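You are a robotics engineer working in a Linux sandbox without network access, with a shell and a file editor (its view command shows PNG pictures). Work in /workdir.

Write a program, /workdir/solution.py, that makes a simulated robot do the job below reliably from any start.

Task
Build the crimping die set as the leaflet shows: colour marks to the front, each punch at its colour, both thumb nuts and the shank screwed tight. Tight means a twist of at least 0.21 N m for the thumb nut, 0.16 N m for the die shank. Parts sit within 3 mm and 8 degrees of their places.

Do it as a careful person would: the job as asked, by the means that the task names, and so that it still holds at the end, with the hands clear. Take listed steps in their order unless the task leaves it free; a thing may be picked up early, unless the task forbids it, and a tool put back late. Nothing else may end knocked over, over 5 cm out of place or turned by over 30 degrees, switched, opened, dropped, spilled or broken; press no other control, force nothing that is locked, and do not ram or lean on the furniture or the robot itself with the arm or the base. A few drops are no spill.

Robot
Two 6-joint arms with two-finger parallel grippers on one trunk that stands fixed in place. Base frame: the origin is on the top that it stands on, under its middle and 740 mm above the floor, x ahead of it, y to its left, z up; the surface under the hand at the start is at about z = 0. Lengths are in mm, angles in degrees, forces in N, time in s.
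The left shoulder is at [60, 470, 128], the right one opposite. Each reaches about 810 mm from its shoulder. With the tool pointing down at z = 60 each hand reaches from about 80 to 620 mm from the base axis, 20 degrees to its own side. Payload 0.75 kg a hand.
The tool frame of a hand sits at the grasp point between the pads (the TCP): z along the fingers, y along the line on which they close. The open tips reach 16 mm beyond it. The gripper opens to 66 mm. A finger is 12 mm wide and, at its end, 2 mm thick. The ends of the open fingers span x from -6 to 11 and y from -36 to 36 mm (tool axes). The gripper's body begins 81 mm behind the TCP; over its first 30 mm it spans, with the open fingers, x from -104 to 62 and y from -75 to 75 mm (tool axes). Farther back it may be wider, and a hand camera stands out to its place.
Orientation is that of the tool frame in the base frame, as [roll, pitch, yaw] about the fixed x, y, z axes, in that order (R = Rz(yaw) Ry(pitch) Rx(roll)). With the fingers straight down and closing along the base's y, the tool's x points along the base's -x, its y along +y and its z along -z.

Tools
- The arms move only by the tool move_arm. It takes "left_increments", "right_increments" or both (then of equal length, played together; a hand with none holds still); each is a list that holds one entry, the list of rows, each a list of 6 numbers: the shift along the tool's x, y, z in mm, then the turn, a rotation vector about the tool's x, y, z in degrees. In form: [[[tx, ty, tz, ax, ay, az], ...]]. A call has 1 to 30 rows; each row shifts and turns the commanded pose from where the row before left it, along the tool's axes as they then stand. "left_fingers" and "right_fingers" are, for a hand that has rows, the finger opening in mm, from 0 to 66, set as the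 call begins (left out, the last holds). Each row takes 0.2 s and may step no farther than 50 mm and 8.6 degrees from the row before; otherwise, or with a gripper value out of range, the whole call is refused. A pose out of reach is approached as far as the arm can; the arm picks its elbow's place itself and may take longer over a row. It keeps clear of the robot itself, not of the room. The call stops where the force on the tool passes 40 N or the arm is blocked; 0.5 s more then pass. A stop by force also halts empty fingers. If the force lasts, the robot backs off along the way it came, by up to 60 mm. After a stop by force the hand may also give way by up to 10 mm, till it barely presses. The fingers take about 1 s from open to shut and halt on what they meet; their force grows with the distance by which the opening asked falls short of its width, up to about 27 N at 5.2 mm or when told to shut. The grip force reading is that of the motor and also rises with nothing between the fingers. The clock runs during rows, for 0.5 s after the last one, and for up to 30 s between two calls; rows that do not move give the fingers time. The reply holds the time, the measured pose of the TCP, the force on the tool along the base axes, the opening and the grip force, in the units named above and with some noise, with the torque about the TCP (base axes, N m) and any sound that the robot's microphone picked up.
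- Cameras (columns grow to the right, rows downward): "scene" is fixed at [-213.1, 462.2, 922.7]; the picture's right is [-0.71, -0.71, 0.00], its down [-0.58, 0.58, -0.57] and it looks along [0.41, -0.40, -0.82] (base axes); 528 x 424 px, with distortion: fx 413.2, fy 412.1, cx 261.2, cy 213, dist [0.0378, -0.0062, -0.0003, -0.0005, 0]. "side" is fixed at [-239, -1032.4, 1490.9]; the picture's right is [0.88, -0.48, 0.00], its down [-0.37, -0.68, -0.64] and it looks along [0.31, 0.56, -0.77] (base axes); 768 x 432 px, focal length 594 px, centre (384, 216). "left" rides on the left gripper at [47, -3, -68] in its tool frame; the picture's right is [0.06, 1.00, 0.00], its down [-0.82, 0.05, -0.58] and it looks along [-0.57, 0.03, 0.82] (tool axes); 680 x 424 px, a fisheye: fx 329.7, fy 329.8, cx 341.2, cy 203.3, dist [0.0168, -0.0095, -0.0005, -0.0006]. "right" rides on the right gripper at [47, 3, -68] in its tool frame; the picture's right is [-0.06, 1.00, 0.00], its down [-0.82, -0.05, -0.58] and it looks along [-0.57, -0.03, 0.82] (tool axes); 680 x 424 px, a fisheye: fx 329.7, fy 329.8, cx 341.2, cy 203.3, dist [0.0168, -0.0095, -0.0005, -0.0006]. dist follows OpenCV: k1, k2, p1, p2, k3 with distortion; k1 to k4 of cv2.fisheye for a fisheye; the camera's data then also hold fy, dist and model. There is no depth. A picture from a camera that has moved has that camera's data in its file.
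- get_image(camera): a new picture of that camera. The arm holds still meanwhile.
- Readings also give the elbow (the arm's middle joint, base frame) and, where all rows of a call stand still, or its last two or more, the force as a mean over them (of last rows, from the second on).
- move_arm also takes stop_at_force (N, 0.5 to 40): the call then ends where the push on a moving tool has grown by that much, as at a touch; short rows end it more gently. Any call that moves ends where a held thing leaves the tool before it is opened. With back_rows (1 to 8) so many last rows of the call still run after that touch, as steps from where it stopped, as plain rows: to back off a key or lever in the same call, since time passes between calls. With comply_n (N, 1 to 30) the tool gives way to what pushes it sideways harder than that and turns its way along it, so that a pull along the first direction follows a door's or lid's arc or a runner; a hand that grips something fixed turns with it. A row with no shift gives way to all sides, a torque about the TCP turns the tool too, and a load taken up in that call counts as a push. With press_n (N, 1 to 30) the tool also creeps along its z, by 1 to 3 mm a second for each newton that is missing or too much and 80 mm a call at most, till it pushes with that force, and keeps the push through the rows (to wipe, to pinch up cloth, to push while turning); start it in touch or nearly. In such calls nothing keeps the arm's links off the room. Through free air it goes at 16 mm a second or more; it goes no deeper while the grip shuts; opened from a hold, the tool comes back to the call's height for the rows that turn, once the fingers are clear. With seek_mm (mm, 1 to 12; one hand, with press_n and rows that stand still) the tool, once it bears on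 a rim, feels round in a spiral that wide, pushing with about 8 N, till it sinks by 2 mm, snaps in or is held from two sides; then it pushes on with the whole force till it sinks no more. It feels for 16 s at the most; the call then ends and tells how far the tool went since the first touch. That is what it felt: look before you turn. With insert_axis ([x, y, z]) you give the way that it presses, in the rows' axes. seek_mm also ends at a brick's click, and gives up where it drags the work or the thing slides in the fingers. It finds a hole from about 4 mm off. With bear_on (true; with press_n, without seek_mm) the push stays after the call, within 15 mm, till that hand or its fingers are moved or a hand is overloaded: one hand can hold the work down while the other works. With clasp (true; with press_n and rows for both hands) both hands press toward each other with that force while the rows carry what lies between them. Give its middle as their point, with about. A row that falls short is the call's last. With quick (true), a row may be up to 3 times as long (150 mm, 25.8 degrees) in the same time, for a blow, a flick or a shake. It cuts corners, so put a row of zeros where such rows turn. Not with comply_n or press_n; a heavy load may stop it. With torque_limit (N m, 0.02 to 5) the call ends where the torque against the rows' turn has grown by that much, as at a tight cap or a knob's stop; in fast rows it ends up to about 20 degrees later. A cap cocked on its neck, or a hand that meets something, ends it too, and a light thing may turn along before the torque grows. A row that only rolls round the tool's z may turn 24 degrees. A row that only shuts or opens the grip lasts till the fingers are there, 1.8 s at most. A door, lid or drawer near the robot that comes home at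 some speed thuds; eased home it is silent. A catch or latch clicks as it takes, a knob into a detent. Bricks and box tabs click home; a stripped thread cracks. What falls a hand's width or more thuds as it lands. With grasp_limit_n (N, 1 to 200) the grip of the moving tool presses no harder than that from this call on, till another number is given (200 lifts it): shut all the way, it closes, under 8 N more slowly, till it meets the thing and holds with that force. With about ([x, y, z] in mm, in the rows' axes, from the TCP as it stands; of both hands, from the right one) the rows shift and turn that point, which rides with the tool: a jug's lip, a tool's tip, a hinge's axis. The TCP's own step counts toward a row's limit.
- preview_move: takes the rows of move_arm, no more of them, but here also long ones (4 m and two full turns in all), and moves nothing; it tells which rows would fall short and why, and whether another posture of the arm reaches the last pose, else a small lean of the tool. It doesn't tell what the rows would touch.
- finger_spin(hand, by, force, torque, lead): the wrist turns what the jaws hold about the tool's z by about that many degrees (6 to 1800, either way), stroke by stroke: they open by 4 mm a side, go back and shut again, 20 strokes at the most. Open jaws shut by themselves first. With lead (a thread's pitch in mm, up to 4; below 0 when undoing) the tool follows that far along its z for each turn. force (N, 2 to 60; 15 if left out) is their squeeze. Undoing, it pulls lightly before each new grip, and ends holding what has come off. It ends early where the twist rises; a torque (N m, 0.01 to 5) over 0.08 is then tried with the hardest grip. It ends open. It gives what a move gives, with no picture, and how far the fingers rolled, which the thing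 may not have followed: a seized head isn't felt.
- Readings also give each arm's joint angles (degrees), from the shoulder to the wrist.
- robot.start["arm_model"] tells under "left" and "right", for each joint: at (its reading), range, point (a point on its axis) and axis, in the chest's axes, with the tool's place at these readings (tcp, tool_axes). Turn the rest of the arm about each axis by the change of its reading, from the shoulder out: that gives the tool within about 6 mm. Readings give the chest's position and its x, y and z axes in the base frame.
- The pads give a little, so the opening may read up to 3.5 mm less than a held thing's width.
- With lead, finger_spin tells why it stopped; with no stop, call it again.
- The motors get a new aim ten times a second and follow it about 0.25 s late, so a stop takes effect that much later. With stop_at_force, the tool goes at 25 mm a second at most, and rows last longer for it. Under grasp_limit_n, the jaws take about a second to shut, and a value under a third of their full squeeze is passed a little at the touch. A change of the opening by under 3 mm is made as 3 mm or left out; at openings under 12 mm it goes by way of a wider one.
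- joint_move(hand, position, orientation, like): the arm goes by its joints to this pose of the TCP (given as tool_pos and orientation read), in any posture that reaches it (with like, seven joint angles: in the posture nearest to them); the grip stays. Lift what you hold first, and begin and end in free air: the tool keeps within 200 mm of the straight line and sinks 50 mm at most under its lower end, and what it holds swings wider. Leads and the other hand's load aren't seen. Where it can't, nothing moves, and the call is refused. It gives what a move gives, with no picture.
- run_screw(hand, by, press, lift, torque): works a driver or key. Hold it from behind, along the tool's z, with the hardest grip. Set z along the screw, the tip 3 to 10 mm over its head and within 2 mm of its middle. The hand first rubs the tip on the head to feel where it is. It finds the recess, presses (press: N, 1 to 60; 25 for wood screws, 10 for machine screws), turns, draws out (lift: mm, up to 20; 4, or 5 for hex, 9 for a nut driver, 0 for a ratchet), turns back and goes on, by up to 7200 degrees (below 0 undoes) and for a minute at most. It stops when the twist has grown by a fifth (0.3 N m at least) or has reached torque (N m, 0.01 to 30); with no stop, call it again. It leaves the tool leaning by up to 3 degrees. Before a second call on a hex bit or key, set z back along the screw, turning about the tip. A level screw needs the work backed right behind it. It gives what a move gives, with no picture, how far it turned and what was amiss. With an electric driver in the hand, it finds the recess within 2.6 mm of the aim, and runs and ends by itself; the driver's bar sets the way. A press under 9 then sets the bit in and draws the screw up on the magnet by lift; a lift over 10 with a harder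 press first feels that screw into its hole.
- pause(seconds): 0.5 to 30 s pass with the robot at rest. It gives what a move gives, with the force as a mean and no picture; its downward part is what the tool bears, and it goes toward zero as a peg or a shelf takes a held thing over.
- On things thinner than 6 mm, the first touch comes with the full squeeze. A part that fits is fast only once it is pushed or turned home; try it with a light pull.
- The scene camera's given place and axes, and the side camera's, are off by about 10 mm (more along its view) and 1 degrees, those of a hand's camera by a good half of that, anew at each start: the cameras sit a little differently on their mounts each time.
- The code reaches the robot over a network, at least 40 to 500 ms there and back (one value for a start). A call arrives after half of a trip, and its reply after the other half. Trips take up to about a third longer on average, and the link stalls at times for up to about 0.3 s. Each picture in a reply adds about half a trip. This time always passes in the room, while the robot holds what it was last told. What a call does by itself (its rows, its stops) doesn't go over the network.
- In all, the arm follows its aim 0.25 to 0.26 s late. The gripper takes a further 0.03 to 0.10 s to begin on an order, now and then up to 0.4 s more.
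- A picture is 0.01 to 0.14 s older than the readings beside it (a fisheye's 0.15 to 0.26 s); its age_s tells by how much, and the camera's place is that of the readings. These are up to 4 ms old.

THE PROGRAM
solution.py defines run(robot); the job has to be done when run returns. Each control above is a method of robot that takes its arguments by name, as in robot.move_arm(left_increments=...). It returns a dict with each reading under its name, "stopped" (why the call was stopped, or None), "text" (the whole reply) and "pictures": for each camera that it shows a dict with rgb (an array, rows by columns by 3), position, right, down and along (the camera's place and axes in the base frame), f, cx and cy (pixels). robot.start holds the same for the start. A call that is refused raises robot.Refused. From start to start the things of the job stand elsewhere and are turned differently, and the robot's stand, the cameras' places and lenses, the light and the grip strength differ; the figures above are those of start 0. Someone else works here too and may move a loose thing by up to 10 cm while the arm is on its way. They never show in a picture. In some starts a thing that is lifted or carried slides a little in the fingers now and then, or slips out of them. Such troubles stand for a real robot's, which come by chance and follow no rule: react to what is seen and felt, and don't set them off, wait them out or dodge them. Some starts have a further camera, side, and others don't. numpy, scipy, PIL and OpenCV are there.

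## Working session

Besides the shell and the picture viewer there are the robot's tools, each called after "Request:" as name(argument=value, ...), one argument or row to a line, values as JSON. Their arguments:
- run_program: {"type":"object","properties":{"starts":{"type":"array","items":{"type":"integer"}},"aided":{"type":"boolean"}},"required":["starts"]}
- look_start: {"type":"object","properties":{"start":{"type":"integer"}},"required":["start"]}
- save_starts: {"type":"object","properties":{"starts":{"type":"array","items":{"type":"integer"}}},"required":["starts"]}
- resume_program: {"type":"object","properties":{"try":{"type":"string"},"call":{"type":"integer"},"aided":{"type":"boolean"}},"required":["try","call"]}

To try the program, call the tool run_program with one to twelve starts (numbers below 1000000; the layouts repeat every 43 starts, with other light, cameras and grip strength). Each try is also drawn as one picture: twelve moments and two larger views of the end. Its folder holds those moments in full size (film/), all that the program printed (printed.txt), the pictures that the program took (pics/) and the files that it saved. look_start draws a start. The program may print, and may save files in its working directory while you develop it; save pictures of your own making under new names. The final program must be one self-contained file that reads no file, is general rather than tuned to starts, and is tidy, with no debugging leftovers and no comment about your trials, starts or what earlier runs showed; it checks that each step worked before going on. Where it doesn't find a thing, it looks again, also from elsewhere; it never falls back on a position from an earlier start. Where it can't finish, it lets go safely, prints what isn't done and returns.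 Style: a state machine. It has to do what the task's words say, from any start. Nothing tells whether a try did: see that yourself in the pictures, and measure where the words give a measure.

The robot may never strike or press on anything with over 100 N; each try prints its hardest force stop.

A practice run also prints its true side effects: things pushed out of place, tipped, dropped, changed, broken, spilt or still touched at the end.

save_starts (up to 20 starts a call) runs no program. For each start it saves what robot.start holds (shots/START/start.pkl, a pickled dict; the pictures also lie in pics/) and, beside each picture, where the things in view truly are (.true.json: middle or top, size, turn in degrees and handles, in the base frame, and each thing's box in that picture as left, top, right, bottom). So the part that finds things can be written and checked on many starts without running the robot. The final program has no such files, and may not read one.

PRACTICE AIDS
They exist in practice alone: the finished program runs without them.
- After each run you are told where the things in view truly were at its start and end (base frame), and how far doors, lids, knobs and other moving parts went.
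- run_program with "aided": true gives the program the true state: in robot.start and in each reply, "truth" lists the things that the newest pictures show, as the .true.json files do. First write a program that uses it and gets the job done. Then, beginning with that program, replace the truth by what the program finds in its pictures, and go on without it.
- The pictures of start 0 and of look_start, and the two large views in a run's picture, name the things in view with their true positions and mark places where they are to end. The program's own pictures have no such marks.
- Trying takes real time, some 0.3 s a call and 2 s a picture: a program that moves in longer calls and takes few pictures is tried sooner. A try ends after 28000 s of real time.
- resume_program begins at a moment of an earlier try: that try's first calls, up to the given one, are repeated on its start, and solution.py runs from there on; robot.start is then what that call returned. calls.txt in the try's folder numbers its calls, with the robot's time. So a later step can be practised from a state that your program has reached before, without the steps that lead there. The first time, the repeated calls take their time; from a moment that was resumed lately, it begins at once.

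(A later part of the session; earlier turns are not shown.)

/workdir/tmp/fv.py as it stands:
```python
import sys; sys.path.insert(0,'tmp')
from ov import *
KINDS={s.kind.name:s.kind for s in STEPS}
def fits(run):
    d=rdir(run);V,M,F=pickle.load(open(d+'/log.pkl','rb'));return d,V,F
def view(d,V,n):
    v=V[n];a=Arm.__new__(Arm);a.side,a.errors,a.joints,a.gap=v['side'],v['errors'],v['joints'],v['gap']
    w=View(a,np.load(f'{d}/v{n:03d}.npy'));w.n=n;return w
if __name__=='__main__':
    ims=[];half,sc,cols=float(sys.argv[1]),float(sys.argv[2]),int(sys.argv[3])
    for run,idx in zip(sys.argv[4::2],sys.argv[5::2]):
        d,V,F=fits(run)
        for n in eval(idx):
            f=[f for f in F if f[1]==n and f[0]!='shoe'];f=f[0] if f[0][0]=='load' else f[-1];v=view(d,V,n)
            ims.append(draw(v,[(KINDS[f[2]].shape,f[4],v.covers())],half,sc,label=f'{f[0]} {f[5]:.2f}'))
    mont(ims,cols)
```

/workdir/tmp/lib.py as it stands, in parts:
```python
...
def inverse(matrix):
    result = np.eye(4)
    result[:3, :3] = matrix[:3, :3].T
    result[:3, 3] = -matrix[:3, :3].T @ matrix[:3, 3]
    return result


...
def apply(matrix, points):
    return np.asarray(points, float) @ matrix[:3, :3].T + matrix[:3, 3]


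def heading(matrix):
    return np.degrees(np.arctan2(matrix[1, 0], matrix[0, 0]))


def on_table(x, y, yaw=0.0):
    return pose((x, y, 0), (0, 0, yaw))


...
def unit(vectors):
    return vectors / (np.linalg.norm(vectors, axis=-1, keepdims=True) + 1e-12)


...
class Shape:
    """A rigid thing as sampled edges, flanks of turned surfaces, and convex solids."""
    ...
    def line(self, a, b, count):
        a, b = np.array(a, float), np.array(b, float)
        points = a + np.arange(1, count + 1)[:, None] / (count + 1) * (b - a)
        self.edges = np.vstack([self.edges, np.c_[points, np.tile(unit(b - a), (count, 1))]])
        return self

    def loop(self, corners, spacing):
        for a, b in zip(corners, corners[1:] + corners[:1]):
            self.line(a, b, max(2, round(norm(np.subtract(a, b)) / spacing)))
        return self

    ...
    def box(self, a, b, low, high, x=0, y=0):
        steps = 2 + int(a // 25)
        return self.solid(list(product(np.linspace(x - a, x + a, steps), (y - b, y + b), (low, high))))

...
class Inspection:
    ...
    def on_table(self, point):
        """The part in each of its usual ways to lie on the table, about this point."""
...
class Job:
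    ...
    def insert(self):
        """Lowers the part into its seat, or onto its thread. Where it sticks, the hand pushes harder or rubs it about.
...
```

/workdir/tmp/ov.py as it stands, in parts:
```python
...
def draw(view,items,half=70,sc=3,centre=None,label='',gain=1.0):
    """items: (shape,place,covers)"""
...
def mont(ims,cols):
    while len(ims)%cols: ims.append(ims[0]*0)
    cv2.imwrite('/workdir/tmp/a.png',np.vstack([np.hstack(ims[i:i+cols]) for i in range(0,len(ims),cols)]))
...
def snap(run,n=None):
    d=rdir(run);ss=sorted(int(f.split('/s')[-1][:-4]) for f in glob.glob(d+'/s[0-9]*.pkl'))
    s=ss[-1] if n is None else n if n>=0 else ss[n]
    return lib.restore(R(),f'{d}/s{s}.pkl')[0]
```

View /workdir/tmp/a.png

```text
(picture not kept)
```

```bash
cd /workdir; sed -n 75,160p src/6_bench.py; sed -n 135,188p src/2_shapes.py; sed -n 250,270p src/2_shapes.py
```

```text
                likenesses = [view.likeness(part.kind.colour) for view in views]
                evidence = colour_evidence(part, views, likenesses, clears)
                if evidence is not None and evidence < 0.2:
                    part.rest = None
            unconfirmed.append(part)
        for new in found:
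            owners = [part for part in unconfirmed if part.kind is new.kind
                      and (part.rest is None or (new.score > 0.6 and apart(new.place, part.place) < 125))]
            if owners and not any(clash(new, part) for part in self.loose if part not in owners):
                part = min(owners, key=lambda part: part.rest is not None)
                part.rest, part.place = new.rest, new.place
                unconfirmed.remove(part)
                note("found", part.kind.name, part.rest.name, new.score, part.place[:3, 3], heading(part.place))  #D


def free_space(obstacles, cloud, tool, enough=40.0):
    points = apply(tool, cloud)
    return min(obstacles.clearance(points, enough), points[:, 2].min())


def raised(arm, joints, height, ahead=0):
    """Joint angles that lift the tool to the height and so far ahead, or as near to that as the arm gets."""
    tool = arm.tool_at(joints)
    lifted = shift(ahead, 0, max(0.0, height - tool[2, 3])) @ tool
    inward = unit(np.r_[SHOULDER[arm.side][:2] - tool[:2, 3], 0])
    for pull in (0, 15, 30, 50, 75, 100, -25, -50):
        candidate = arm.joints_for(shift(*pull * inward) @ lifted)
        if joint_room(candidate) > min(0, joint_room(joints) - 1):
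            return candidate
    return joints


def route(arm, goal, obstacles, cloud):
    """Joint waypoints from where the arm is to the goal: up, across and down, ahead around the mast if need be."""
    start, end = arm.joints, arm.joints_for(goal)
    ends = [(tool[:3, 3], free_space(obstacles, cloud, tool) - 4) for tool in (arm.tool, goal)]

    def spare(q):
        tool = arm.tool_at(q)
        needed = min([TRAVEL_MARGIN] + [space + 0.15 * norm(tool[:3, 3] - place) for place, space in ends])
        return free_space(obstacles, cloud, tool) - needed

    def least_spare(path):
        least = np.inf
        for a, b in zip([start] + path, path):
            for q in np.linspace(a, b, 2 + int(abs(a - b) @ (8, 8, 6, 3, 3, 2) / 20))[1:]:
                least = min(least, spare(q))
                if least < best[0]:
                    return least
        return least

    def paths():
        if abs(start - end).max() < 25:
            yield [end]
        for height in (130, 165, 200, 240, 290):
            yield [raised(arm, start, height), raised(arm, end, height), end]
        for ahead, height in product((45, 100, 170), (130, 165, 200, 240)):
            leads = [[[], [raised(arm, q, height)], [raised(arm, q, 0, ahead)]] for q in (start, end)]
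            for first, last in product(*leads):
                yield first + [raised(arm, start, height, ahead), raised(arm, end, height, ahead)] + last + [end]
        chance = np.random.default_rng(0)
        for scatter in np.linspace(5, 35, 40):
            up, over = raised(arm, start, 240), raised(arm, end, 240)
            yield [up, np.clip((up + over) / 2 + scatter * chance.normal(size=6), JOINT_LOW, JOINT_HIGH), over, end]

    best = -14.0, None
    for path in paths():
        best = max(best, (least_spare(path), path), key=lambda option: option[0])
        if best[0] >= 0:
            break
    if best[1] is None:
        raise Trouble(f"no clear way for the {arm.side} arm")
    return best[1]


def viewpoints(arm, target, distances, leans):
    """Reachable tool poses from which the camera sees the target clear of the fingers."""
    sight = arm.mount[:3, :3] @ rays(SIGHT)
    for distance, lean, yaw in product(distances, leans, range(0, 360, 20)):
        tool = pointing_down(yaw, lean)
        tool[:3, 3] = target - tool[:3, :3] @ (arm.mount[:3, 3] + distance * sight)
        if arm.room(tool) > 3 and norm(tool[:2, 3] - SHOULDER[arm.side][:2]) > 170:
            yield tool, distance, lean



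OPEN = 66.0
TIP = np.array([3.5, 0.0, 16.0])     # middle of the fingers' ends, in the tool frame
FINGER_SECTIONS = (                  # z, then the spans in x and, from the gripping face outward, in y
    (16, -1.2, 8.8, 0.0, 1.0), (-38, -21, 19.2, 5.4, 26), (-47, -24, 26, 6, 28), (-64, -27, 33, 8, 30), (-81, -22, 22, 8, 30))
PAD = np.array([(x, 0, z) for x, z in product((-0.5, 1.5, 3.5, 5.5, 8), (15, 12, 9, 6, 3))])
BODY_BOXES = (                       # rail, hand camera, front bracket, motor
    ((-22, 22), (-75, 75), (-111, -81)), ((38, 62), (-12, 12), (-82, -58)),
    ((-104, -40), (-23, 23), (-125, -81)), ((-35, 35), (-40, 40), (-215, -111)))


def finger_section(section, gap, side):
    z, x0, x1, y0, y1 = section
    return [(x, side * (gap / 2 + y), z) for x in (x0, x1) for y in (y0, y1)]


def fingers(gap):
    """Both fingers as solids, in the tool frame."""
    shape = Shape()
    for side, (a, b) in product((1, -1), ((0, 2), (1, 5))):
        shape.solid([p for section in FINGER_SECTIONS[a:b] for p in finger_section(section, gap, side)])
    return shape


def finger_edges(gap):
    """The edges that the fingers show to their own camera."""
    shape = Shape()
    for side in (1, -1):
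        near, far, outer, inner = ((x, side * (gap / 2 + y), z) for x, y, z in (
            (8.74, 0.23, 16.36), (-1.14, -0.19, 15.07), (17.8, 22.8, -31.5), (-23.5, 6.15, -45.4)))
        shape.line(near, outer, 22).line(near, far, 4).line(far, inner, 22)
    return shape


def gripper_cloud(gap):
    """Points over the gripper's surface, in the tool frame."""
    points = shut_gripper_cloud()
    on_finger = (points[:, 2] > -81) & (points[:, 0] < 36)
    return points + np.outer(np.sign(points[:, 1]) * on_finger, (0, gap / 2, 0))


@cache
def shut_gripper_cloud():
    sections = np.array(FINGER_SECTIONS)[::-1]
    points = []
    for z, side in product(np.r_[16, 12, np.arange(6, -82, -7)], (1, -1)):
        x0, x1, y0, y1 = (np.interp(z, sections[:, 0], column) for column in sections.T[1:])
        xs, ys = np.linspace(x0, x1, 3 + int((x1 - x0) // 14)), np.linspace(y0, y1, 2 + int((y1 - y0) // 10))
        points += [(x, side * (y + 0.01), z) for x, y in product(xs, ys) if x in (x0, x1) or y in (y0, y1)]
    for box, spacing in zip(BODY_BOXES, (13, 9, 10, 30)):
        grid = np.array(list(product(*(np.linspace(a, b, 2 + (b - a) // spacing) for a, b in box))))
        points += list(grid[(grid[:, :, None] == np.array(box)).any((1, 2))])
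    return np.array(points)

SHOE = shoe_shape()
PILLARS = Shape().rod(7.8, SHOE_TOP, PILLAR_TOP, -PILLAR_X).rod(7.8, SHOE_TOP, PILLAR_TOP, PILLAR_X)
SHOE_BLOCK = Shape().box(110, 52, 1.7, SHOE_TOP)
MAST = Shape().rod(52, 0, 50).rod(46, 50, 120).rod(30, 120, 900)
ARM_BASES = sum((Shape().rod(106, 0, 20, x, y).rod(72, 20, 190, x, y) for x, y, _ in SHOULDER.values()), Shape())
# The robot refuses to move a hand into this room around the base of an arm.
KEEP_OUT = sum((Shape().rod(110, 0, 70, x, y).rod(98, 70, 88, x, y) for x, y, _ in SHOULDER.values()), Shape())
LEAFLET_WIDTH, LEAFLET_DEPTH = 420.0, 195.0


def leaflet_shape(width=LEAFLET_WIDTH):
    """The leaflet on its easel; x runs back from the middle of its lower edge."""
    section = (0, 0), (0, 8), (118, 278), (130, 278), (LEAFLET_DEPTH, 0)
    return Shape().solid([(x, y, z) for x, z in section for y in (-width / 2, width / 2)])
```

```bash
cd /workdir; cat > tmp/t73.py <<'E'
import sys; sys.path.insert(0,'tmp')
from fv import *
np.set_printoptions(precision=0,suppress=True)
def lpose(sh):
    c=sh.corners[0];m=(c[0]+c[1])/2;u=unit(c[8]-c[0]);return on_table(*m[:2],np.degrees(np.arctan2(u[1],u[0])))
for dd in sorted(glob.glob('/workdir/runs/*/log.pkl')):
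    run=dd.split('/')[-2]
    if not glob.glob(f'/workdir/runs/{run}/s[0-9]*.pkl') or run<'054' or run[:3]=='056': continue
    try: d,V,F=fits(run);job=snap(run,-2)
    except Exception as e: continue
    L=lpose(job.bench.leaflet);P=np.array([x['centre'] for v in V[:32] for x in v['truth'] or []]);Q=apply(inverse(L),P)
    i=Q[:,0].argmax();print(run[4:],L[:2,3],round(heading(L)),Q[i,:2],end=' | ')
d,V,F=fits('058_start55');job=snap('058_start55',905);L=lpose(job.bench.leaflet);print(apply(inverse(L),[(477,-378,0),(600,-376,0),(211,-317,0)]))
s=Shape().loop([(0,-210,0),(118,-210,278),(118,210,278),(0,210,0)],8).line((0,-210,0),(195,-210,0),20)
mont([draw(view(d,V,n),[(s+Shape().box(1,1,0,1),L,Shape())],330,0.6,centre=(340,212)) for n in (150,151,161)],3)
E
python tmp/t73.py; sed -n 60,215p src/5_arm.py
```

```text
start15 [552. -72.] 0 [-75. 386.] | start29 [ 484. -148.] 4 [  7. 485.] | start30 [560. -52.] 6 [ -1. 345.] | start43 [564.  12.] 6 [ -4. 353.] | start6 [576. -96.] 0 [-61. 165.] | start8 [540. -64.] 0 [-79. 468.] | start44 [520. -40.] 4 [-64. 315.] | start45 [508. -80.] 6 [-57. 319.] | start46 [512. -84.] 0 [ 35. 283.] | start47 [516. -92.] 4 [-28. 475.] | start48 [520. 100.] -4 [ -38. -381.] | start6 [576. -96.] 0 [-61. 165.] | start49 [576. -96.] 0 [-61. 165.] | start50 [ 532. -104.] 0 [-96. 126.] | start51 [540. -64.] 0 [-79. 468.] | start52 [560.  72.] 2 [ -4. 377.] | start53 [568.   4.] 4 [-56. 239.] | start54 [ 532. -104.] 0 [ 16. 248.] | start55 [680. 416.] 26 [-360.   97.] | start56 [ 520. -120.] 2 [ 38. 378.] | start57 [544. -92.] -8 [-58. 368.] | start58 [552. -72.] 0 [-75. 386.] | [[-531. -625.    0.]
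 [-419. -677.    0.]
 [-743. -453.    0.]]
        _, q2, q3, q4, q5, _ = np.radians(joints)
        upper, fore = np.sin(q2 + 0.2), np.sin(q2 + q3)
        hand = fore * np.cos(q5) + np.cos(q2 + q3) * np.sin(q5) * np.cos(q4)
        levers = np.array([0, UPPER_ARM * upper, 0, 0, 0, 0]) + np.array([0, 1, 1, 0, 0, 0]) * (FOREARM * fore + HAND * hand)
        own = np.array([0, -upper - 0.5 * fore, -0.62 * fore, 0.65 * np.sin(q4) * np.sin(q5) * fore, -0.45 * hand, 0])
        return own - SOFTNESS * self.weight * levers

    def holding_aim(self):
        """The command that holds the arm where it is; after a stop, the robot keeps it there like that."""
        return self.joints + self.sag(self.joints) + self.bias * (1, 1, 1, 0, 0, 0)

    def look(self):
        reply = self.robot.get_image(camera=self.side)
        CALLS[0] += 1  #D
        view = View(self, reply["pictures"][self.side]["rgb"])
        view.n = len(VIEWS)  #D
        VIEWS.append(dict(side=self.side, tag="", joints=self.joints, gap=self.gap, errors=self.errors.copy(), t=self.t, truth=reply.get("truth")))  #D
        np.save(f"v{view.n:03d}.npy", view.rgb); pickle.dump((VIEWS, MOVES, FITS), open("log.pkl", "wb"))  #D
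        return view

    def call(self, control, **arguments):
        CALLS[0] += 1  #D
        try:
            reply = getattr(self.robot, control)(**arguments)
        except self.robot.Refused as refusal:
            raise Trouble(f"{control} was refused: {refusal}") from refusal
        self.read(reply)
        if reply["stopped"] or "out of reach" in self.text:
            self.aim, self.aim_known = self.holding_aim(), False
            note("STOPPED", self.side, control, reply["stopped"], [l for l in self.text.split("\n") if "reach" in l])  #D
            return False
        return True

    def send(self, aims, opening=None, rest=0, **options):
        """Runs through the joint aims, one row each if it is short enough. Tells whether the arm got through unstopped."""
        self.opening = self.opening if opening is None else float(np.clip(opening, 0, OPEN))
        path = [self.aim]
        for q in aims:
            step = twist(inverse(forward(self.side, path[-1])) @ forward(self.side, q))
            path += list(np.linspace(path[-1], q, 2 + int(max(norm(step[:3]) / 48, norm(step[3:]) / 8.3)))[1:])
        path += path[-1:] * rest
        for first in range(0, len(path) - 1, 30):
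            tools = [forward(self.side, q) for q in path[first:first + 31]]
            rows = [twist(inverse(a) @ b).round(4).tolist() for a, b in zip(tools, tools[1:])]
            before = self.joints  #D
            if not self.call("move_arm", **{self.side + "_increments": [rows], self.side + "_fingers": self.opening}, **options):
                return False
            self.aim = path[first + len(rows)]
            MOVES.append((self.side, self.t, before, self.aim, self.joints, self.force, self.gap, self.grip, len(rows), self.aim_known))  #D
        return True

    def regain_aim(self):
        """Commands the present pose outright, so that the commanded pose is known again."""
        aim = self.joints + self.sag(self.joints) + np.clip(self.bias, -0.5, 0.5)
        tool = forward(self.side, aim)
        self.aim_known = self.call(
            "joint_move", hand=self.side, position=tool[:3, 3].tolist(),
            orientation=Rotation.from_matrix(tool[:3, :3]).as_euler("xyz", degrees=True).tolist(),
            like=np.insert(aim * JOINT_SIGNS[self.side], 2, 0).tolist())
        self.aim, self.direction = aim if self.aim_known else self.aim, np.zeros(6)
        MOVES.append((self.side, self.t, self.joints, self.aim, self.joints, self.force, self.gap, self.grip, 0, self.aim_known))  #D

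    def sweep(self, path, opening=None, speed=1.0):
        """Moves through free air along straight lines in joint space, starting and ending gently."""
        fine, start = [self.aim], self.joints
        for q in path:
            fine += list(np.linspace(fine[-1], q + self.sag(q), 13)[1:])
        tools = [forward(self.side, q) for q in fine]
        steps = np.array([twist(inverse(a) @ b) for a, b in zip(tools, tools[1:])])
        length = np.r_[0, np.cumsum(np.maximum(norm(steps[:, :3], 1) / (44 * speed), norm(steps[:, 3:], 1) / 7.6) + 1e-6)]
        pace = np.r_[0.3, 0.7, np.ones(max(0, int(np.ceil(length[-1] - 2)))), 0.7, 0.3]
        marks = np.cumsum(pace) / pace.sum() * length[-1]
        aims = np.array([np.interp(marks, length, column) for column in np.transpose(fine)]).T
        directions = np.clip(4 * np.diff([start, *aims], axis=0), -1, 1)
        if not self.send(aims + self.friction * directions, opening, rest=1):
            raise Trouble(f"the {self.side} arm was stopped on its way")
        self.bias, self.direction = 0.5 * np.clip(path[-1] - self.joints, -0.6, 0.6), np.zeros(6)

    def nudge(self, goal, opening=None):
        """One straight move toward the goal that allows for the joints' friction, and learns from what is still missing."""
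        start, end = self.tool, self.joints_for(goal)
        way = twist(inverse(start) @ goal)
        rows = 1 + int(np.ceil(max(norm(way[:3]) / 12, norm(way[3:]) / 3.5)))
        direction = np.sign(end - self.joints) * (abs(end - self.joints) > JOINT_TOLERANCE)
        path = [self.joints_for(start @ untwist(way * (1 - left ** 2))) for left in np.linspace(1, 0, rows + 1)[1:]]
        aims = [np.where(direction != 0, q + self.sag(q) + self.bias + direction * self.friction, self.aim) for q in path]
        if not self.send(aims, opening):
            raise Trouble(f"the {self.side} arm was stopped")
        self.learn(end, direction)

    def learn(self, end, direction):
        missing, turned = abs(direction) * (end - self.joints), direction * self.direction < 0
        if abs(self.force[2] + self.weight) < 5:
            self.friction = np.clip(self.friction + 0.15 * turned * direction * missing, 0.4 * FRICTION, 2 * FRICTION)
        self.bias = np.clip(self.bias + (0.75 - 0.15 * turned) * missing, -3, 3)
        self.direction = np.where(direction != 0, direction, self.direction)

    def glide(self, aside, down):
        """A short step down that leaves the commanded orientation alone; the arm follows it more truly than any other.

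        Of the shift aside, it makes as much as it can without a shoulder or an elbow turning back.
        """
        straight, wanted = (self.joints_for(shift(*part, -down) @ self.tool) - self.joints for part in ((0, 0), aside))
        share = min([1.0] + [0.85 * a / (a - b) for a, b in zip(straight[1:3], wanted[1:3]) if a * b < 0.15 * a * a])
        outward = rotation((0, 0, self.joints[0]))[:2, 0]
        way = np.sign(wanted[0]) * (abs(wanted[0]) > JOINT_TOLERANCE[0])
        end, start = self.joints + wanted, forward(self.side, self.aim)
        swing = end[0] + self.bias[0] + way * self.friction[0] - self.aim[0] if way else 0.0
        wrist = start[:3, 3] - HAND * start[:3, 2] - SHOULDER[self.side]
        step = np.r_[max(share, 0.5) * (aside @ outward) * outward, -down] + rotation((0, 0, swing)) @ wrist - wrist
        parts = [1 - FINE_STEP / down, 1] if down > 2 * FINE_STEP else [1]
        if not self.send([backward(self.side, shift(*part * step) @ start) for part in parts]):
            raise Trouble(f"the {self.side} arm was stopped")
        self.learn(end, np.array([way, 0, 0, 0, 0, 0]))
        self.direction[1:3] = np.sign(straight[1:3])
        self.bias[1:3] = (self.aim - self.joints - self.sag(self.joints) - self.direction * self.friction)[1:3]

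    def step_to(self, goal, points, opening=None):
        """Brings the points of the tool to where the goal puts them: by gliding, if that is enough."""
        off = np.atleast_2d(apply(goal, points) - apply(self.tool, points))
        x, y, z = middle = off.mean(0)
        onward = np.sign(self.joints_for(shift(z=-1) @ self.tool) - self.joints)[1:3] @ self.direction[1:3] == 2
        turned = norm(twist(inverse(self.tool) @ goal)[3:]) > 1.2 or norm((off - middle)[:, :2], 1).max() > 0.45
        if onward and not turned and z < -1 and np.hypot(x, y) < 3 and opening in (None, self.opening):
            self.glide(middle[:2], max(-z, FINE_STEP))
            self.how = "g"  #D
        else:
            self.nudge(goal, opening)
            self.how = "n"  #D

    def miss(self, goal, points=TIP):
        """How far points of the tool are from where the goal would put them: sideways at the most, and over it."""
        off = np.atleast_2d(apply(self.tool, points) - apply(goal, points))
        return norm(off[:, :2], 1).max(), off[:, 2].mean()

    def close_in(self, goal, points=TIP, tolerance=1.0, opening=None):
        """Comes down to the goal through free air in short steps; starts over if the points end outside the tolerance."""
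        trace = []  #D
        for attempt in range(5):
            if attempt:
                self.nudge(shift(z=5.5 * FINE_STEP) @ goal)
            for height in FINE_STEP * np.array([4, 3, 2, 1, 0]):
                if height < self.miss(goal, points)[1] - 1.3 and (height in (0, 2 * FINE_STEP) or tolerance < 1.2):
                    self.step_to(shift(z=height) @ goal, points, opening)
                    trace.append(self.how + "%.1f/%.1f" % self.miss(goal, points))  #D
            if self.miss(goal, points)[0] < tolerance * (1 + attempt / 3):
                break
        note("   close", *trace)  #D

    def lower(self, goal, steps, force=8.0, points=TIP, guided=-np.inf):
        """Goes down the goal's vertical until it is there or bears on something; gives the height that is left.

        steps gives the step for a height. Below the height guided, the tool keeps to the line that it is led along.
        """
        free, bias, stalls = [], self.bias.copy(), 0
        trace = []  #D
```

View /workdir/tmp/a.png

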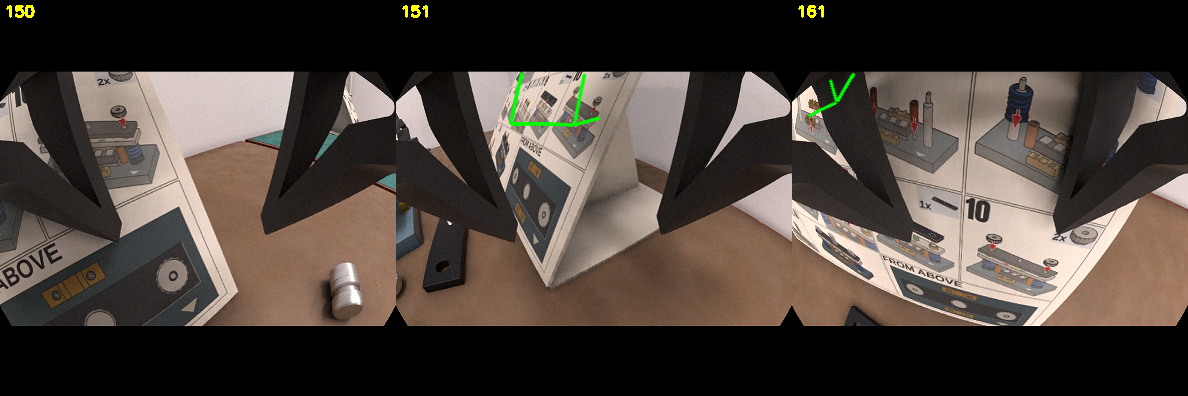

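```bash
cd /workdir && ls && wc -l src/*.py && cat src/4b_finder.py
```

```text
build.py
dev
pics
runs
shots
solution.py
src
start0
tmp
   150 src/1_geometry.py
   265 src/2_shapes.py
   163 src/3_vision.py
   123 src/3b_colour.py
   128 src/4_parts.py
   233 src/4b_finder.py
   304 src/5_arm.py
   159 src/6_bench.py
   229 src/7_plan.py
   330 src/8_cell.py
    22 src/99_dev.py
   511 src/9_job.py
  2617 total
# ---------------------------------------------------------------- finding things

CHANCE = np.random.default_rng(0)
MAP_CELL, MAP_CORNER = 4.0, np.array([-120.0, -700.0])
MAP_POINTS = np.dstack([*np.meshgrid(np.arange(-120, 840, MAP_CELL), np.arange(-700, 700, MAP_CELL), indexing="ij"), np.zeros((240, 350))])


def bare_table(views):
    """Maps of the table: how often each cell was seen bare, and how often it was seen at all."""
    bare, seen = np.zeros((2, *MAP_POINTS.shape[:2]), np.float32)
    for view in map(copy, views):
        pixels = view.pixels(MAP_POINTS)
        shown = in_picture(pixels) * sample(view.open_pixels, pixels) * (norm(MAP_POINTS - view.camera[:3, 3], 2) < 700)
        bare += shown * sample(view.likeness("table"), pixels)
        seen += shown
    return bare, seen


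def find_leaflet(bare, seen):
    """The leaflet's pose: a rectangle of its size where the table is never seen, with bare table around it."""
    table = np.where(seen > 0.5, np.minimum(bare, 1), 0.5).astype(np.float32)
    offsets = np.dstack(np.meshgrid(np.arange(-15, 36), np.arange(-65, 66), indexing="ij")) * MAP_CELL
    best = -np.inf, None
    for yaw in range(-30, 31, 2):
        back, along = np.moveaxis(offsets @ rotation((0, 0, yaw))[:2, :2], -1, 0)
        inside = (back > 0) & (back < 70) & (abs(along) < LEAFLET_WIDTH / 2)
        around = (back > -24) & (back < 70) & (abs(along) < LEAFLET_WIDTH / 2 + 24) & ~inside
        score = cv2.matchTemplate(table, (around / around.sum() - inside / inside.sum()).astype(np.float32), cv2.TM_CCORR)
        cell = np.unravel_index(score.argmax(), score.shape)
        best = max(best, (score[cell], on_table(*MAP_CORNER + MAP_CELL * np.add(cell, (15, 65)), yaw)), key=lambda option: option[0])
    return best[1] if best[0] > 0.5 else None


def doubt_of(kind, lateral):
    return lateral, lateral, 1.2 + kind.raised / 2, 0.6, 0.6, 8


def share_shown(view, clear, patch, place):
    pixels = view.pixels(apply(place, np.vstack(patch.corners)))
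    return (in_picture(pixels) * sample(clear, pixels)).mean()


def marks_agree(view, plate):
    """How much more the punch plate's marks look as they should with this pose than turned about."""
    def agreement(place):
        spots = view.pixels(apply(place, [(x, -16.5, 12) for x in (-PUNCH_PITCH, 0, PUNCH_PITCH)]))
        return sum(sample(view.likeness(kind.colour), spot[None])[0] for kind, spot in zip(PUNCHES, spots))

    return agreement(plate) - agreement(plate @ about_z(180))


def fit_lying(view, kind, rest, place, covers, trust=0.0):
    """Fits a part that lies about at this place. Where its ends differ, it is turned about if that fits better by more than trust.

    A plate that matches only in part is also tried farther along itself: its long edges and like holes match there too.
    """
    def fitted(start):
        return view.fit(rest.shape, start, covers, doubt_of(kind, 6), (3, 2, 1.5, 1.2, 1.2))

    def either_way(start):
        fit = fitted(start)
        if max(rest.yaws) < 180:
            return fit
        other = fitted(fit.pose @ about_z(180))
        if kind is PUNCH_PLATE and rest.name != "askew" and abs(agreement := marks_agree(view, fit.pose)) > 0.5:
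            return Fit(start) if rest.name == "upside down" else fit if agreement > 0 else other
        return other if other.support > fit.support + trust else fit

    first = either_way(place)
    if kind not in PLATES or not 0.22 < first.support < 0.8:
        return first
    best = max((either_way(first.pose @ shift(*along * rest.part[:3, 0])) for along in range(-48, 49, 6)), key=lambda option: option.support)
    return best if best.support > first.support + 0.1 and best.count > first.count / 2 else first


def candidates(view, kind, rest, likeness, clear, headings=1):
    """Places in one picture where the part may lie in this way, each with a score; of each patch, the best headings."""
    height = rest.patch.bounds[..., 2].mean()
    for middle, size, area in view.blobs(likeness, 25)[:12]:
        x, y, _ = view.ground(middle, height)
        expected = cv2.contourArea(cv2.convexHull(view.pixels(np.vstack(rest.patch.corners) + (x, y, 0)).astype(np.float32)))
        if not 0.2 * expected < area < 12 * expected or norm(view.camera[:3, 3] - (x, y, 0)) > 620:
            continue
        reach = int(np.clip(size * (0.5 if area < 1.3 * expected else 1), 5, 70))
        options = [view.overlap(likeness, rest.patch, on_table(x, y, yaw), reach, clear) for yaw in rest.yaws if yaw < 180 or not kind.period]
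        for score, place in sorted(options, key=lambda option: -option[0])[:headings]:
            if score > 0.35:
                fit = fit_lying(view, kind, rest, view.overlap(likeness, rest.patch, place, 3, clear)[1], view.covers())
                yield Part(kind, rest, levelled(fit.pose), score=score * fit.support * min(1.0, share_shown(view, clear, rest.patch, fit.pose) + 0.2))


class Inspection:
    """Near pictures of a part's surroundings from several sides, to tell just how the part lies."""

    def __init__(self, kind, views, known, lookalikes):
        self.kind, self.views, self.known = kind, views, known
        self.clears = [view.clear_of(lookalikes) for view in views]
        self.likenesses = [view.likeness(kind.colour) * clear for view, clear in zip(views, self.clears)]
        self.sights = [(view, view.covers() + known) for view in views]

    def clears_at(self, point):
        return [clear * view.clear_of(self.known, norm(point - view.camera[:3, 3]) - 20) for view, clear in zip(self.views, self.clears)]

    def score(self, part, clears):
        """How well the edges and the colour of a supposed part agree with all the pictures."""
        scores, weights = [], []
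        for (view, covers), likeness, clear in zip(self.sights, self.likenesses, clears):
            colour, place = view.overlap(likeness * clear, part.rest.patch, part.place, 6, clear)
            starts = part.place, place, view.slide(part.rest.shape, part.place, covers, 12)
            fits = [view.fit(part.rest.shape, start, covers, (2, 2, 1.5, 1, 1, 3), (3, 2, 1.5, 1.2)) for start in starts]
            scores.append(np.sqrt(max(colour, 0.1)) * max(fit.support for fit in fits))
            weights.append(fits[0].count)
        return np.dot(scores, weights) / (sum(weights) + 20)

    def on_table(self, point):
        """The part in each of its usual ways to lie on the table, about this point."""
        clears = self.clears_at(point)
        for view, likeness, clear in zip(self.views, self.likenesses, clears):
            near = np.float32(likeness * clear * (norm(view.ground(PIXELS, 10) - point, 2) < 75))
            for rest in self.kind.rests:
                for part in candidates(view, self.kind, rest, near, clear, 6):
                    part.score = self.score(part, clears)
                    yield part

    def seated(self, seats):
        """The part in about one of these poses."""
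        for seat in seats:
            fit = fit_edges(self.sights, self.kind.shape, seat, (1.5, 1.5, 2, 2, 2, 3), (4, 3, 2, 1.5, 1.2, 1.2))
            part = lying_as(self.kind, fit.pose)
            part.score = fit.support * fit.count / (fit.count + 20)
            yield part

    def coloured_spots(self, point, reach):
        """Up to three spots in the room about the point that have the part's colour in all pictures that show them."""
        across = np.arange(-reach, reach + 1, 5.0)
        grid = np.stack(np.meshgrid(point[0] + across, point[1] + across, np.arange(4, 140, 5.0), indexing="ij"), -1)
        hits, shown = np.zeros((2, *grid.shape[:3]))
        for view, likeness, clear in zip(self.views, self.likenesses, self.clears):
            pixels, hidden = view.pixels(grid), self.known.hides(view.camera[:3, 3], grid.reshape(-1, 3)).reshape(shown.shape)
            visible = in_picture(pixels) * sample(clear, pixels) * ~hidden
            hits, shown = hits + visible * sample(likeness, pixels), shown + visible
        density = gaussian_filter(ramp(hits / (shown + 0.6), 0.45, 0.7), 1.4)
        for _ in range(3):
            if density.max() > 0.04:
                spot = grid.reshape(-1, 3)[density.argmax()]
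                near = norm(grid - spot, 3) < 26
                yield np.average(grid[near], axis=0, weights=density[near] ** 2)
                density[near] = 0

    def tumbled(self, point, reach):
        """The part turned any way, at the spots that have its colour, so that it rests on the table or on something."""
        def merit(fit):
            return fit.support * fit.count / (fit.count + 40)

        kind = self.kind
        centred = shift(z=-kind.height / 2)
        shape, patch = kind.shape.moved(centred), (kind.patch or kind.shape).moved(centred)
        for spot in self.coloured_spots(point, reach):
            clears = self.clears_at(spot)
            colours = [(view, likeness * clear, clear) for view, likeness, clear in zip(self.views, self.likenesses, clears)]
            places = [shift(*spot) @ turn @ shift(*-patch.bounds.mean((0, 1))) for turn in all_turns(kind)]
            places.sort(key=lambda place: -sum(view.overlap(likeness, patch, place, 8, clear)[0] for view, likeness, clear in colours))
            fits = [fit_edges(self.sights, shape, place, (6, 6, 6, 15, 15, 15), (9, 7, 5, 4, 3, 2)) for place in places[:90]]
            for spread in (3.0, 2.0):
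                fits = sorted(fits, key=merit)[-8:]
                fits += [fit_edges(self.sights, shape, fit.pose @ untwist(jolt), (4, 4, 4, 8, 8, 8), (5, 4, 3, 2, 1.5, 1.5))
                         for fit in fits for jolt in spread * CHANCE.normal(size=(6, 6)) * (1, 1, 1, 2.5, 2.5, 2.5)]
            for fit in sorted(fits, key=merit)[-8:]:
                surface = apply(fit.pose, np.vstack(shape.corners + [shape.edges[:, :3]]))
                if -4 < min(self.known.clearance(surface), surface[:, 2].min()) < 5:
                    part = lying_as(kind, fit.pose @ centred)
                    part.score = self.score(part, clears) - 0.05
                    yield part


def all_turns(kind):
    """Orientations spread over all the ways in which a part can be turned."""
    slants = np.degrees(np.arccos(np.linspace(1, 0 if kind.reversible else -1, 60)))
    return [about_z(137.5 * i) @ about_y(slant) @ about_z(spin) for i, slant in enumerate(slants) for spin in range(0, kind.period or 1, 30)]


def lying_as(kind, placed):
    """The part with this pose: upright if it nearly is, or else askew."""
    if kind.reversible and placed[2, 2] < 0:
        placed = placed @ shift(z=kind.height) @ about_y(180)
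    if placed[2, 2] > 0.985:
        middle = shift(z=kind.height / 2)
        return Part(kind, kind.rests[0], levelled(placed @ middle) @ inverse(kind.rests[0].part @ middle))
    place = shift(*apply(placed, (0, 0, kind.height / 2))[:2])
    return Part(kind, kind.rest("askew", inverse(place) @ placed), place)


def colour_evidence(part, views, likenesses, clears):
    """How well the part's colour is seen at its place, over all pictures that show the place; None if none does."""
    scores, weights = [], []
    for view, likeness, clear in zip(views, likenesses, clears):
        if share_shown(view, clear, part.rest.patch, part.place) > 0.7:
            scores.append(view.overlap(likeness, part.rest.patch, part.place, 6, clear)[0])
            weights.append(norm(view.camera[:3, 3] - part.place[:3, 3]) ** -3)
    return np.average(scores, weights=weights) if scores else None


def clash(a, b):
    """Whether two supposed parts take up the same room."""
    if {a.kind, b.kind} in [{RACK, punch} for punch in PUNCHES]:
        return False
    return any(p.shape.clearance(apply(q.pose, [(0, 0, z * q.kind.height) for z in (0.2, 0.5, 0.8)])) < 1.5 for p, q in ((a, b), (b, a)))


def find_parts(views, kinds, fixtures, any_way=()):
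    """All parts of these kinds that the pictures show on the table, the surest first; those in any_way may have fallen over."""
    clears = [view.clear_of(fixtures) for view in views]
    found = []
    for colour in dict.fromkeys(kind.colour for kind in kinds):
        likenesses = [view.likeness(colour) * clear for view, clear in zip(views, clears)]
        for kind in (kind for kind in kinds if kind.colour == colour):
            for rest in kind.rests if kind in any_way or kind is SHANK else kind.rests[:1]:
                seen = [part for view, likeness, clear in zip(views, likenesses, clears) for part in candidates(view, kind, rest, likeness, clear)]
                distinct = []
                for part in sorted(seen, key=lambda part: -part.score):
                    if part.score > 0.15 and all(apart(part.place, other.place) > 12 for other in distinct):
                        distinct.append(part)
                for part in distinct:
                    evidence = colour_evidence(part, views, likenesses, clears) or 0.3
                    part.score = np.sqrt(part.score * evidence) * (1 if rest.name == "upright" or kind is SHANK else 0.93)
                found += distinct
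    chosen = []
    for part in sorted(found, key=lambda part: -part.score):
        if part.score > 0.3 and not any(clash(part, other) for other in chosen):
            chosen.append(part)
    return chosen
```

```bash
cd /workdir && cat src/4_parts.py
```

```text
# ---------------------------------------------------------------- the parts

@dataclass(frozen=True, eq=False)
class Rest:
    """A way in which a part lies on the table. Its frame is level, on the table under the part's middle."""
    name: str
    part: np.ndarray        # the part's pose in that frame
    shape: Shape
    patch: Shape
    yaws: tuple             # the headings that look different


@dataclass(frozen=True, eq=False)
class Kind:
    """A kind of part: how it looks, where it is pinched, and how it may be turned without a change."""
    name: str
    shape: Shape
    colour: str
    height: float
    width: float            # across the fingers
    pinch: float            # height of the finger tips over its foot
    period: int = 0         # turn about its z after which it looks the same; 0 for a round part
    patch: Shape = None     # the piece of it that has the colour, if not all
    reversible: bool = False
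    slant: float = 0.0      # of its axis, when it lies on its side
    raised: float = 0.0     # how high its foot usually is when it stands
    weight: float = 0.5     # in N

    @cached_property
    def rests(self):
        turns = [("upright", np.eye(4), self.period)]
        if self.period == 0:
            turns.append(("lying", about_y(90 + self.slant), 180 if self.reversible else 360))
        elif self.width < 30:
            turns += [("on its side", about_x(90), 360), ("on end", about_y(90), 360)]
        if not self.reversible and not self.raised:
            turns.append(("upside down", about_y(180), self.period))
        rests = []
        for name, turn, period in turns:
            part = turn @ shift(z=-self.height / 2)
            part = shift(z=self.raised * (name == "upright") - self.shape.moved(part).bounds[:, 0, 2].min()) @ part
            rests.append(self.rest(name, part, period))
        return rests

    def rest(self, name, part, period=0):
        yaws = tuple(range(0, max(period, 1), 6 if self.width > 40 else 12))
        mirroring = self.patch and name == "upside down"        # only the face that looks up shows the metal's own colour
        return Rest(name, part, self.shape.moved(part), self.patch if mirroring else (self.patch or self.shape).moved(part), yaws)

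    @property
    def table_rests(self):
        """The ways in which it can be set down: a punch, that is raised in its rack, topples off its tip."""
        return self.rests[bool(self.raised):]


ANVIL = Kind("anvil", anvil_shape(), "black and steel", 24, 20, 12, 180, weight=1.5)
GUIDE = Kind("strip guide", guide_shape(), "brass", 19, 14, 5, 180)
POST = Kind("stop post", Shape().drum(7.3, 0, 40).circle(3.3, 39).circle(3.3, 1), "orange", 40, 14, 22, reversible=True)
SPRING = Kind("spring", Shape().drum(15.4, 1.7, 48.2).circle(7.8, 48.2).circle(7.8, 1.7).box(8, 8, 0, 50), "blue", 50, 30, 28, reversible=True)
BUSH = Kind("guide bush", Shape().drum(16.6, 0, 5.2).rod(11.6, 5.2, 27).circle(11.6, 27).circle(8.2, 27).circle(8.2, 0),
            "brass", 27, 23, 10, slant=10.5)
PUNCH_PLATE = Kind("punch plate", punch_plate_shape(), "steel", 12, 46, 1.5, 360, Shape().box(98, 23, 9, 12), weight=4.2)
PUNCH_SHAPE = Shape().drum(8.5, 34, 44).rod(4.7, 5, 34).rod(2, 0, 5, top=4.7)
PUNCHES = [Kind(colour + " punch", PUNCH_SHAPE, colour, 44, 17, 35.5, patch=Shape().rod(8.5, 34, 44), slant=-7.8, raised=4)
           for colour in ("red", "yellow", "green")]
TOP_PLATE = Kind("top plate", plate_shape(10, 8.5).rod(3.95, 10, 21).circle(3, 22), "black", 22, 46, 1.5, 180, weight=3.6)
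PLATES = PUNCH_PLATE, TOP_PLATE
NUT = Kind("thumb nut", nut_shape(), "steel", 16, 30, 5, patch=Shape().rod(15.6, 13, 16))
SHANK = Kind("shank", shank_shape(), "steel", 40, 26, 14)
RACK = Kind("rack", Shape().block(61, 22, 0, 30, spacing=6), "wood", 30, 44, 0, 180)


@dataclass(eq=False)
class Part:
    """A part, and where it is known to be: lying at a place, or with rest None in a hand or on the shoe."""
    kind: Kind
    rest: Rest = None
    place: np.ndarray = None
    step: "Step" = None     # the step that put it on the shoe; its place is then in the shoe's frame
    score: float = 0.0
    cramped: bool = False   # whether it takes a narrow opening or an odd grasp to get at it
    searches: int = 0       # how often it was looked for in vain

    @property
    def pose(self):
        return self.place if self.rest is None else self.place @ self.rest.part

    @property
    def shape(self):
        return self.kind.shape.moved(self.pose)


@dataclass(frozen=True, eq=False)
class Step:
    """A step of the leaflet: a part and its seat in the shoe's frame."""
    kind: Kind
    seat: np.ndarray
    entry: float            # height over the seat at which the part starts to engage
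    snug: float             # height at which the fit gets close
    torque: float = 0.0     # that it has to be screwed to, in N m
    host: Kind = None       # the part that takes it, if not the shoe
    drop: float = 0.0       # height from which it may be let slide home

    def holds(self, placed):
        """Whether a part with this pose in the shoe's frame is in this seat, or on its thread."""
        off = inverse(self.seat) @ placed
        facing = not self.kind.period or (heading(off) + 8) % self.kind.period < 16
        return facing and off[2, 2] > 0.99 and norm(off[:2, 3]) < 3.5 and -4 < off[2, 3] < 3.5 + THREAD_LENGTH * bool(self.torque)


def over_pillars(kind, z, snug, torque=0.0):
    return [Step(kind, shift(x, 0, z), PILLAR_TOP - z, snug - z, torque) for x in (-PILLAR_X, PILLAR_X)]


STEPS = [
    Step(ANVIL, shift(0, 0, SHOE_TOP), 6, 6),
    *(Step(GUIDE, shift(0, y, SHOE_TOP), 12, 12) for y in (-38, 38)),
    *(Step(POST, shift(x, 0, SHOE_TOP), 12, 12) for x in (-48, 48)),
    *over_pillars(SPRING, SHOE_TOP, PILLAR_SHOULDER),
    *over_pillars(BUSH, 72, PILLAR_SHOULDER),
    Step(PUNCH_PLATE, shift(0, 0, 77), PILLAR_TOP - 77, 22),
    *(Step(kind, shift(x, 0, 55), 34, 30, host=PUNCH_PLATE, drop=3) for kind, x in zip(PUNCHES, (-PUNCH_PITCH, 0, PUNCH_PITCH))),
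    Step(TOP_PLATE, shift(0, 0, 99), PILLAR_TOP - 99, PILLAR_SHOULDER - 99),
    *over_pillars(NUT, 109, PILLAR_TOP, torque=0.21),
    Step(SHANK, shift(0, 0, 109), 12, 12, torque=0.16, host=TOP_PLATE),
]
```

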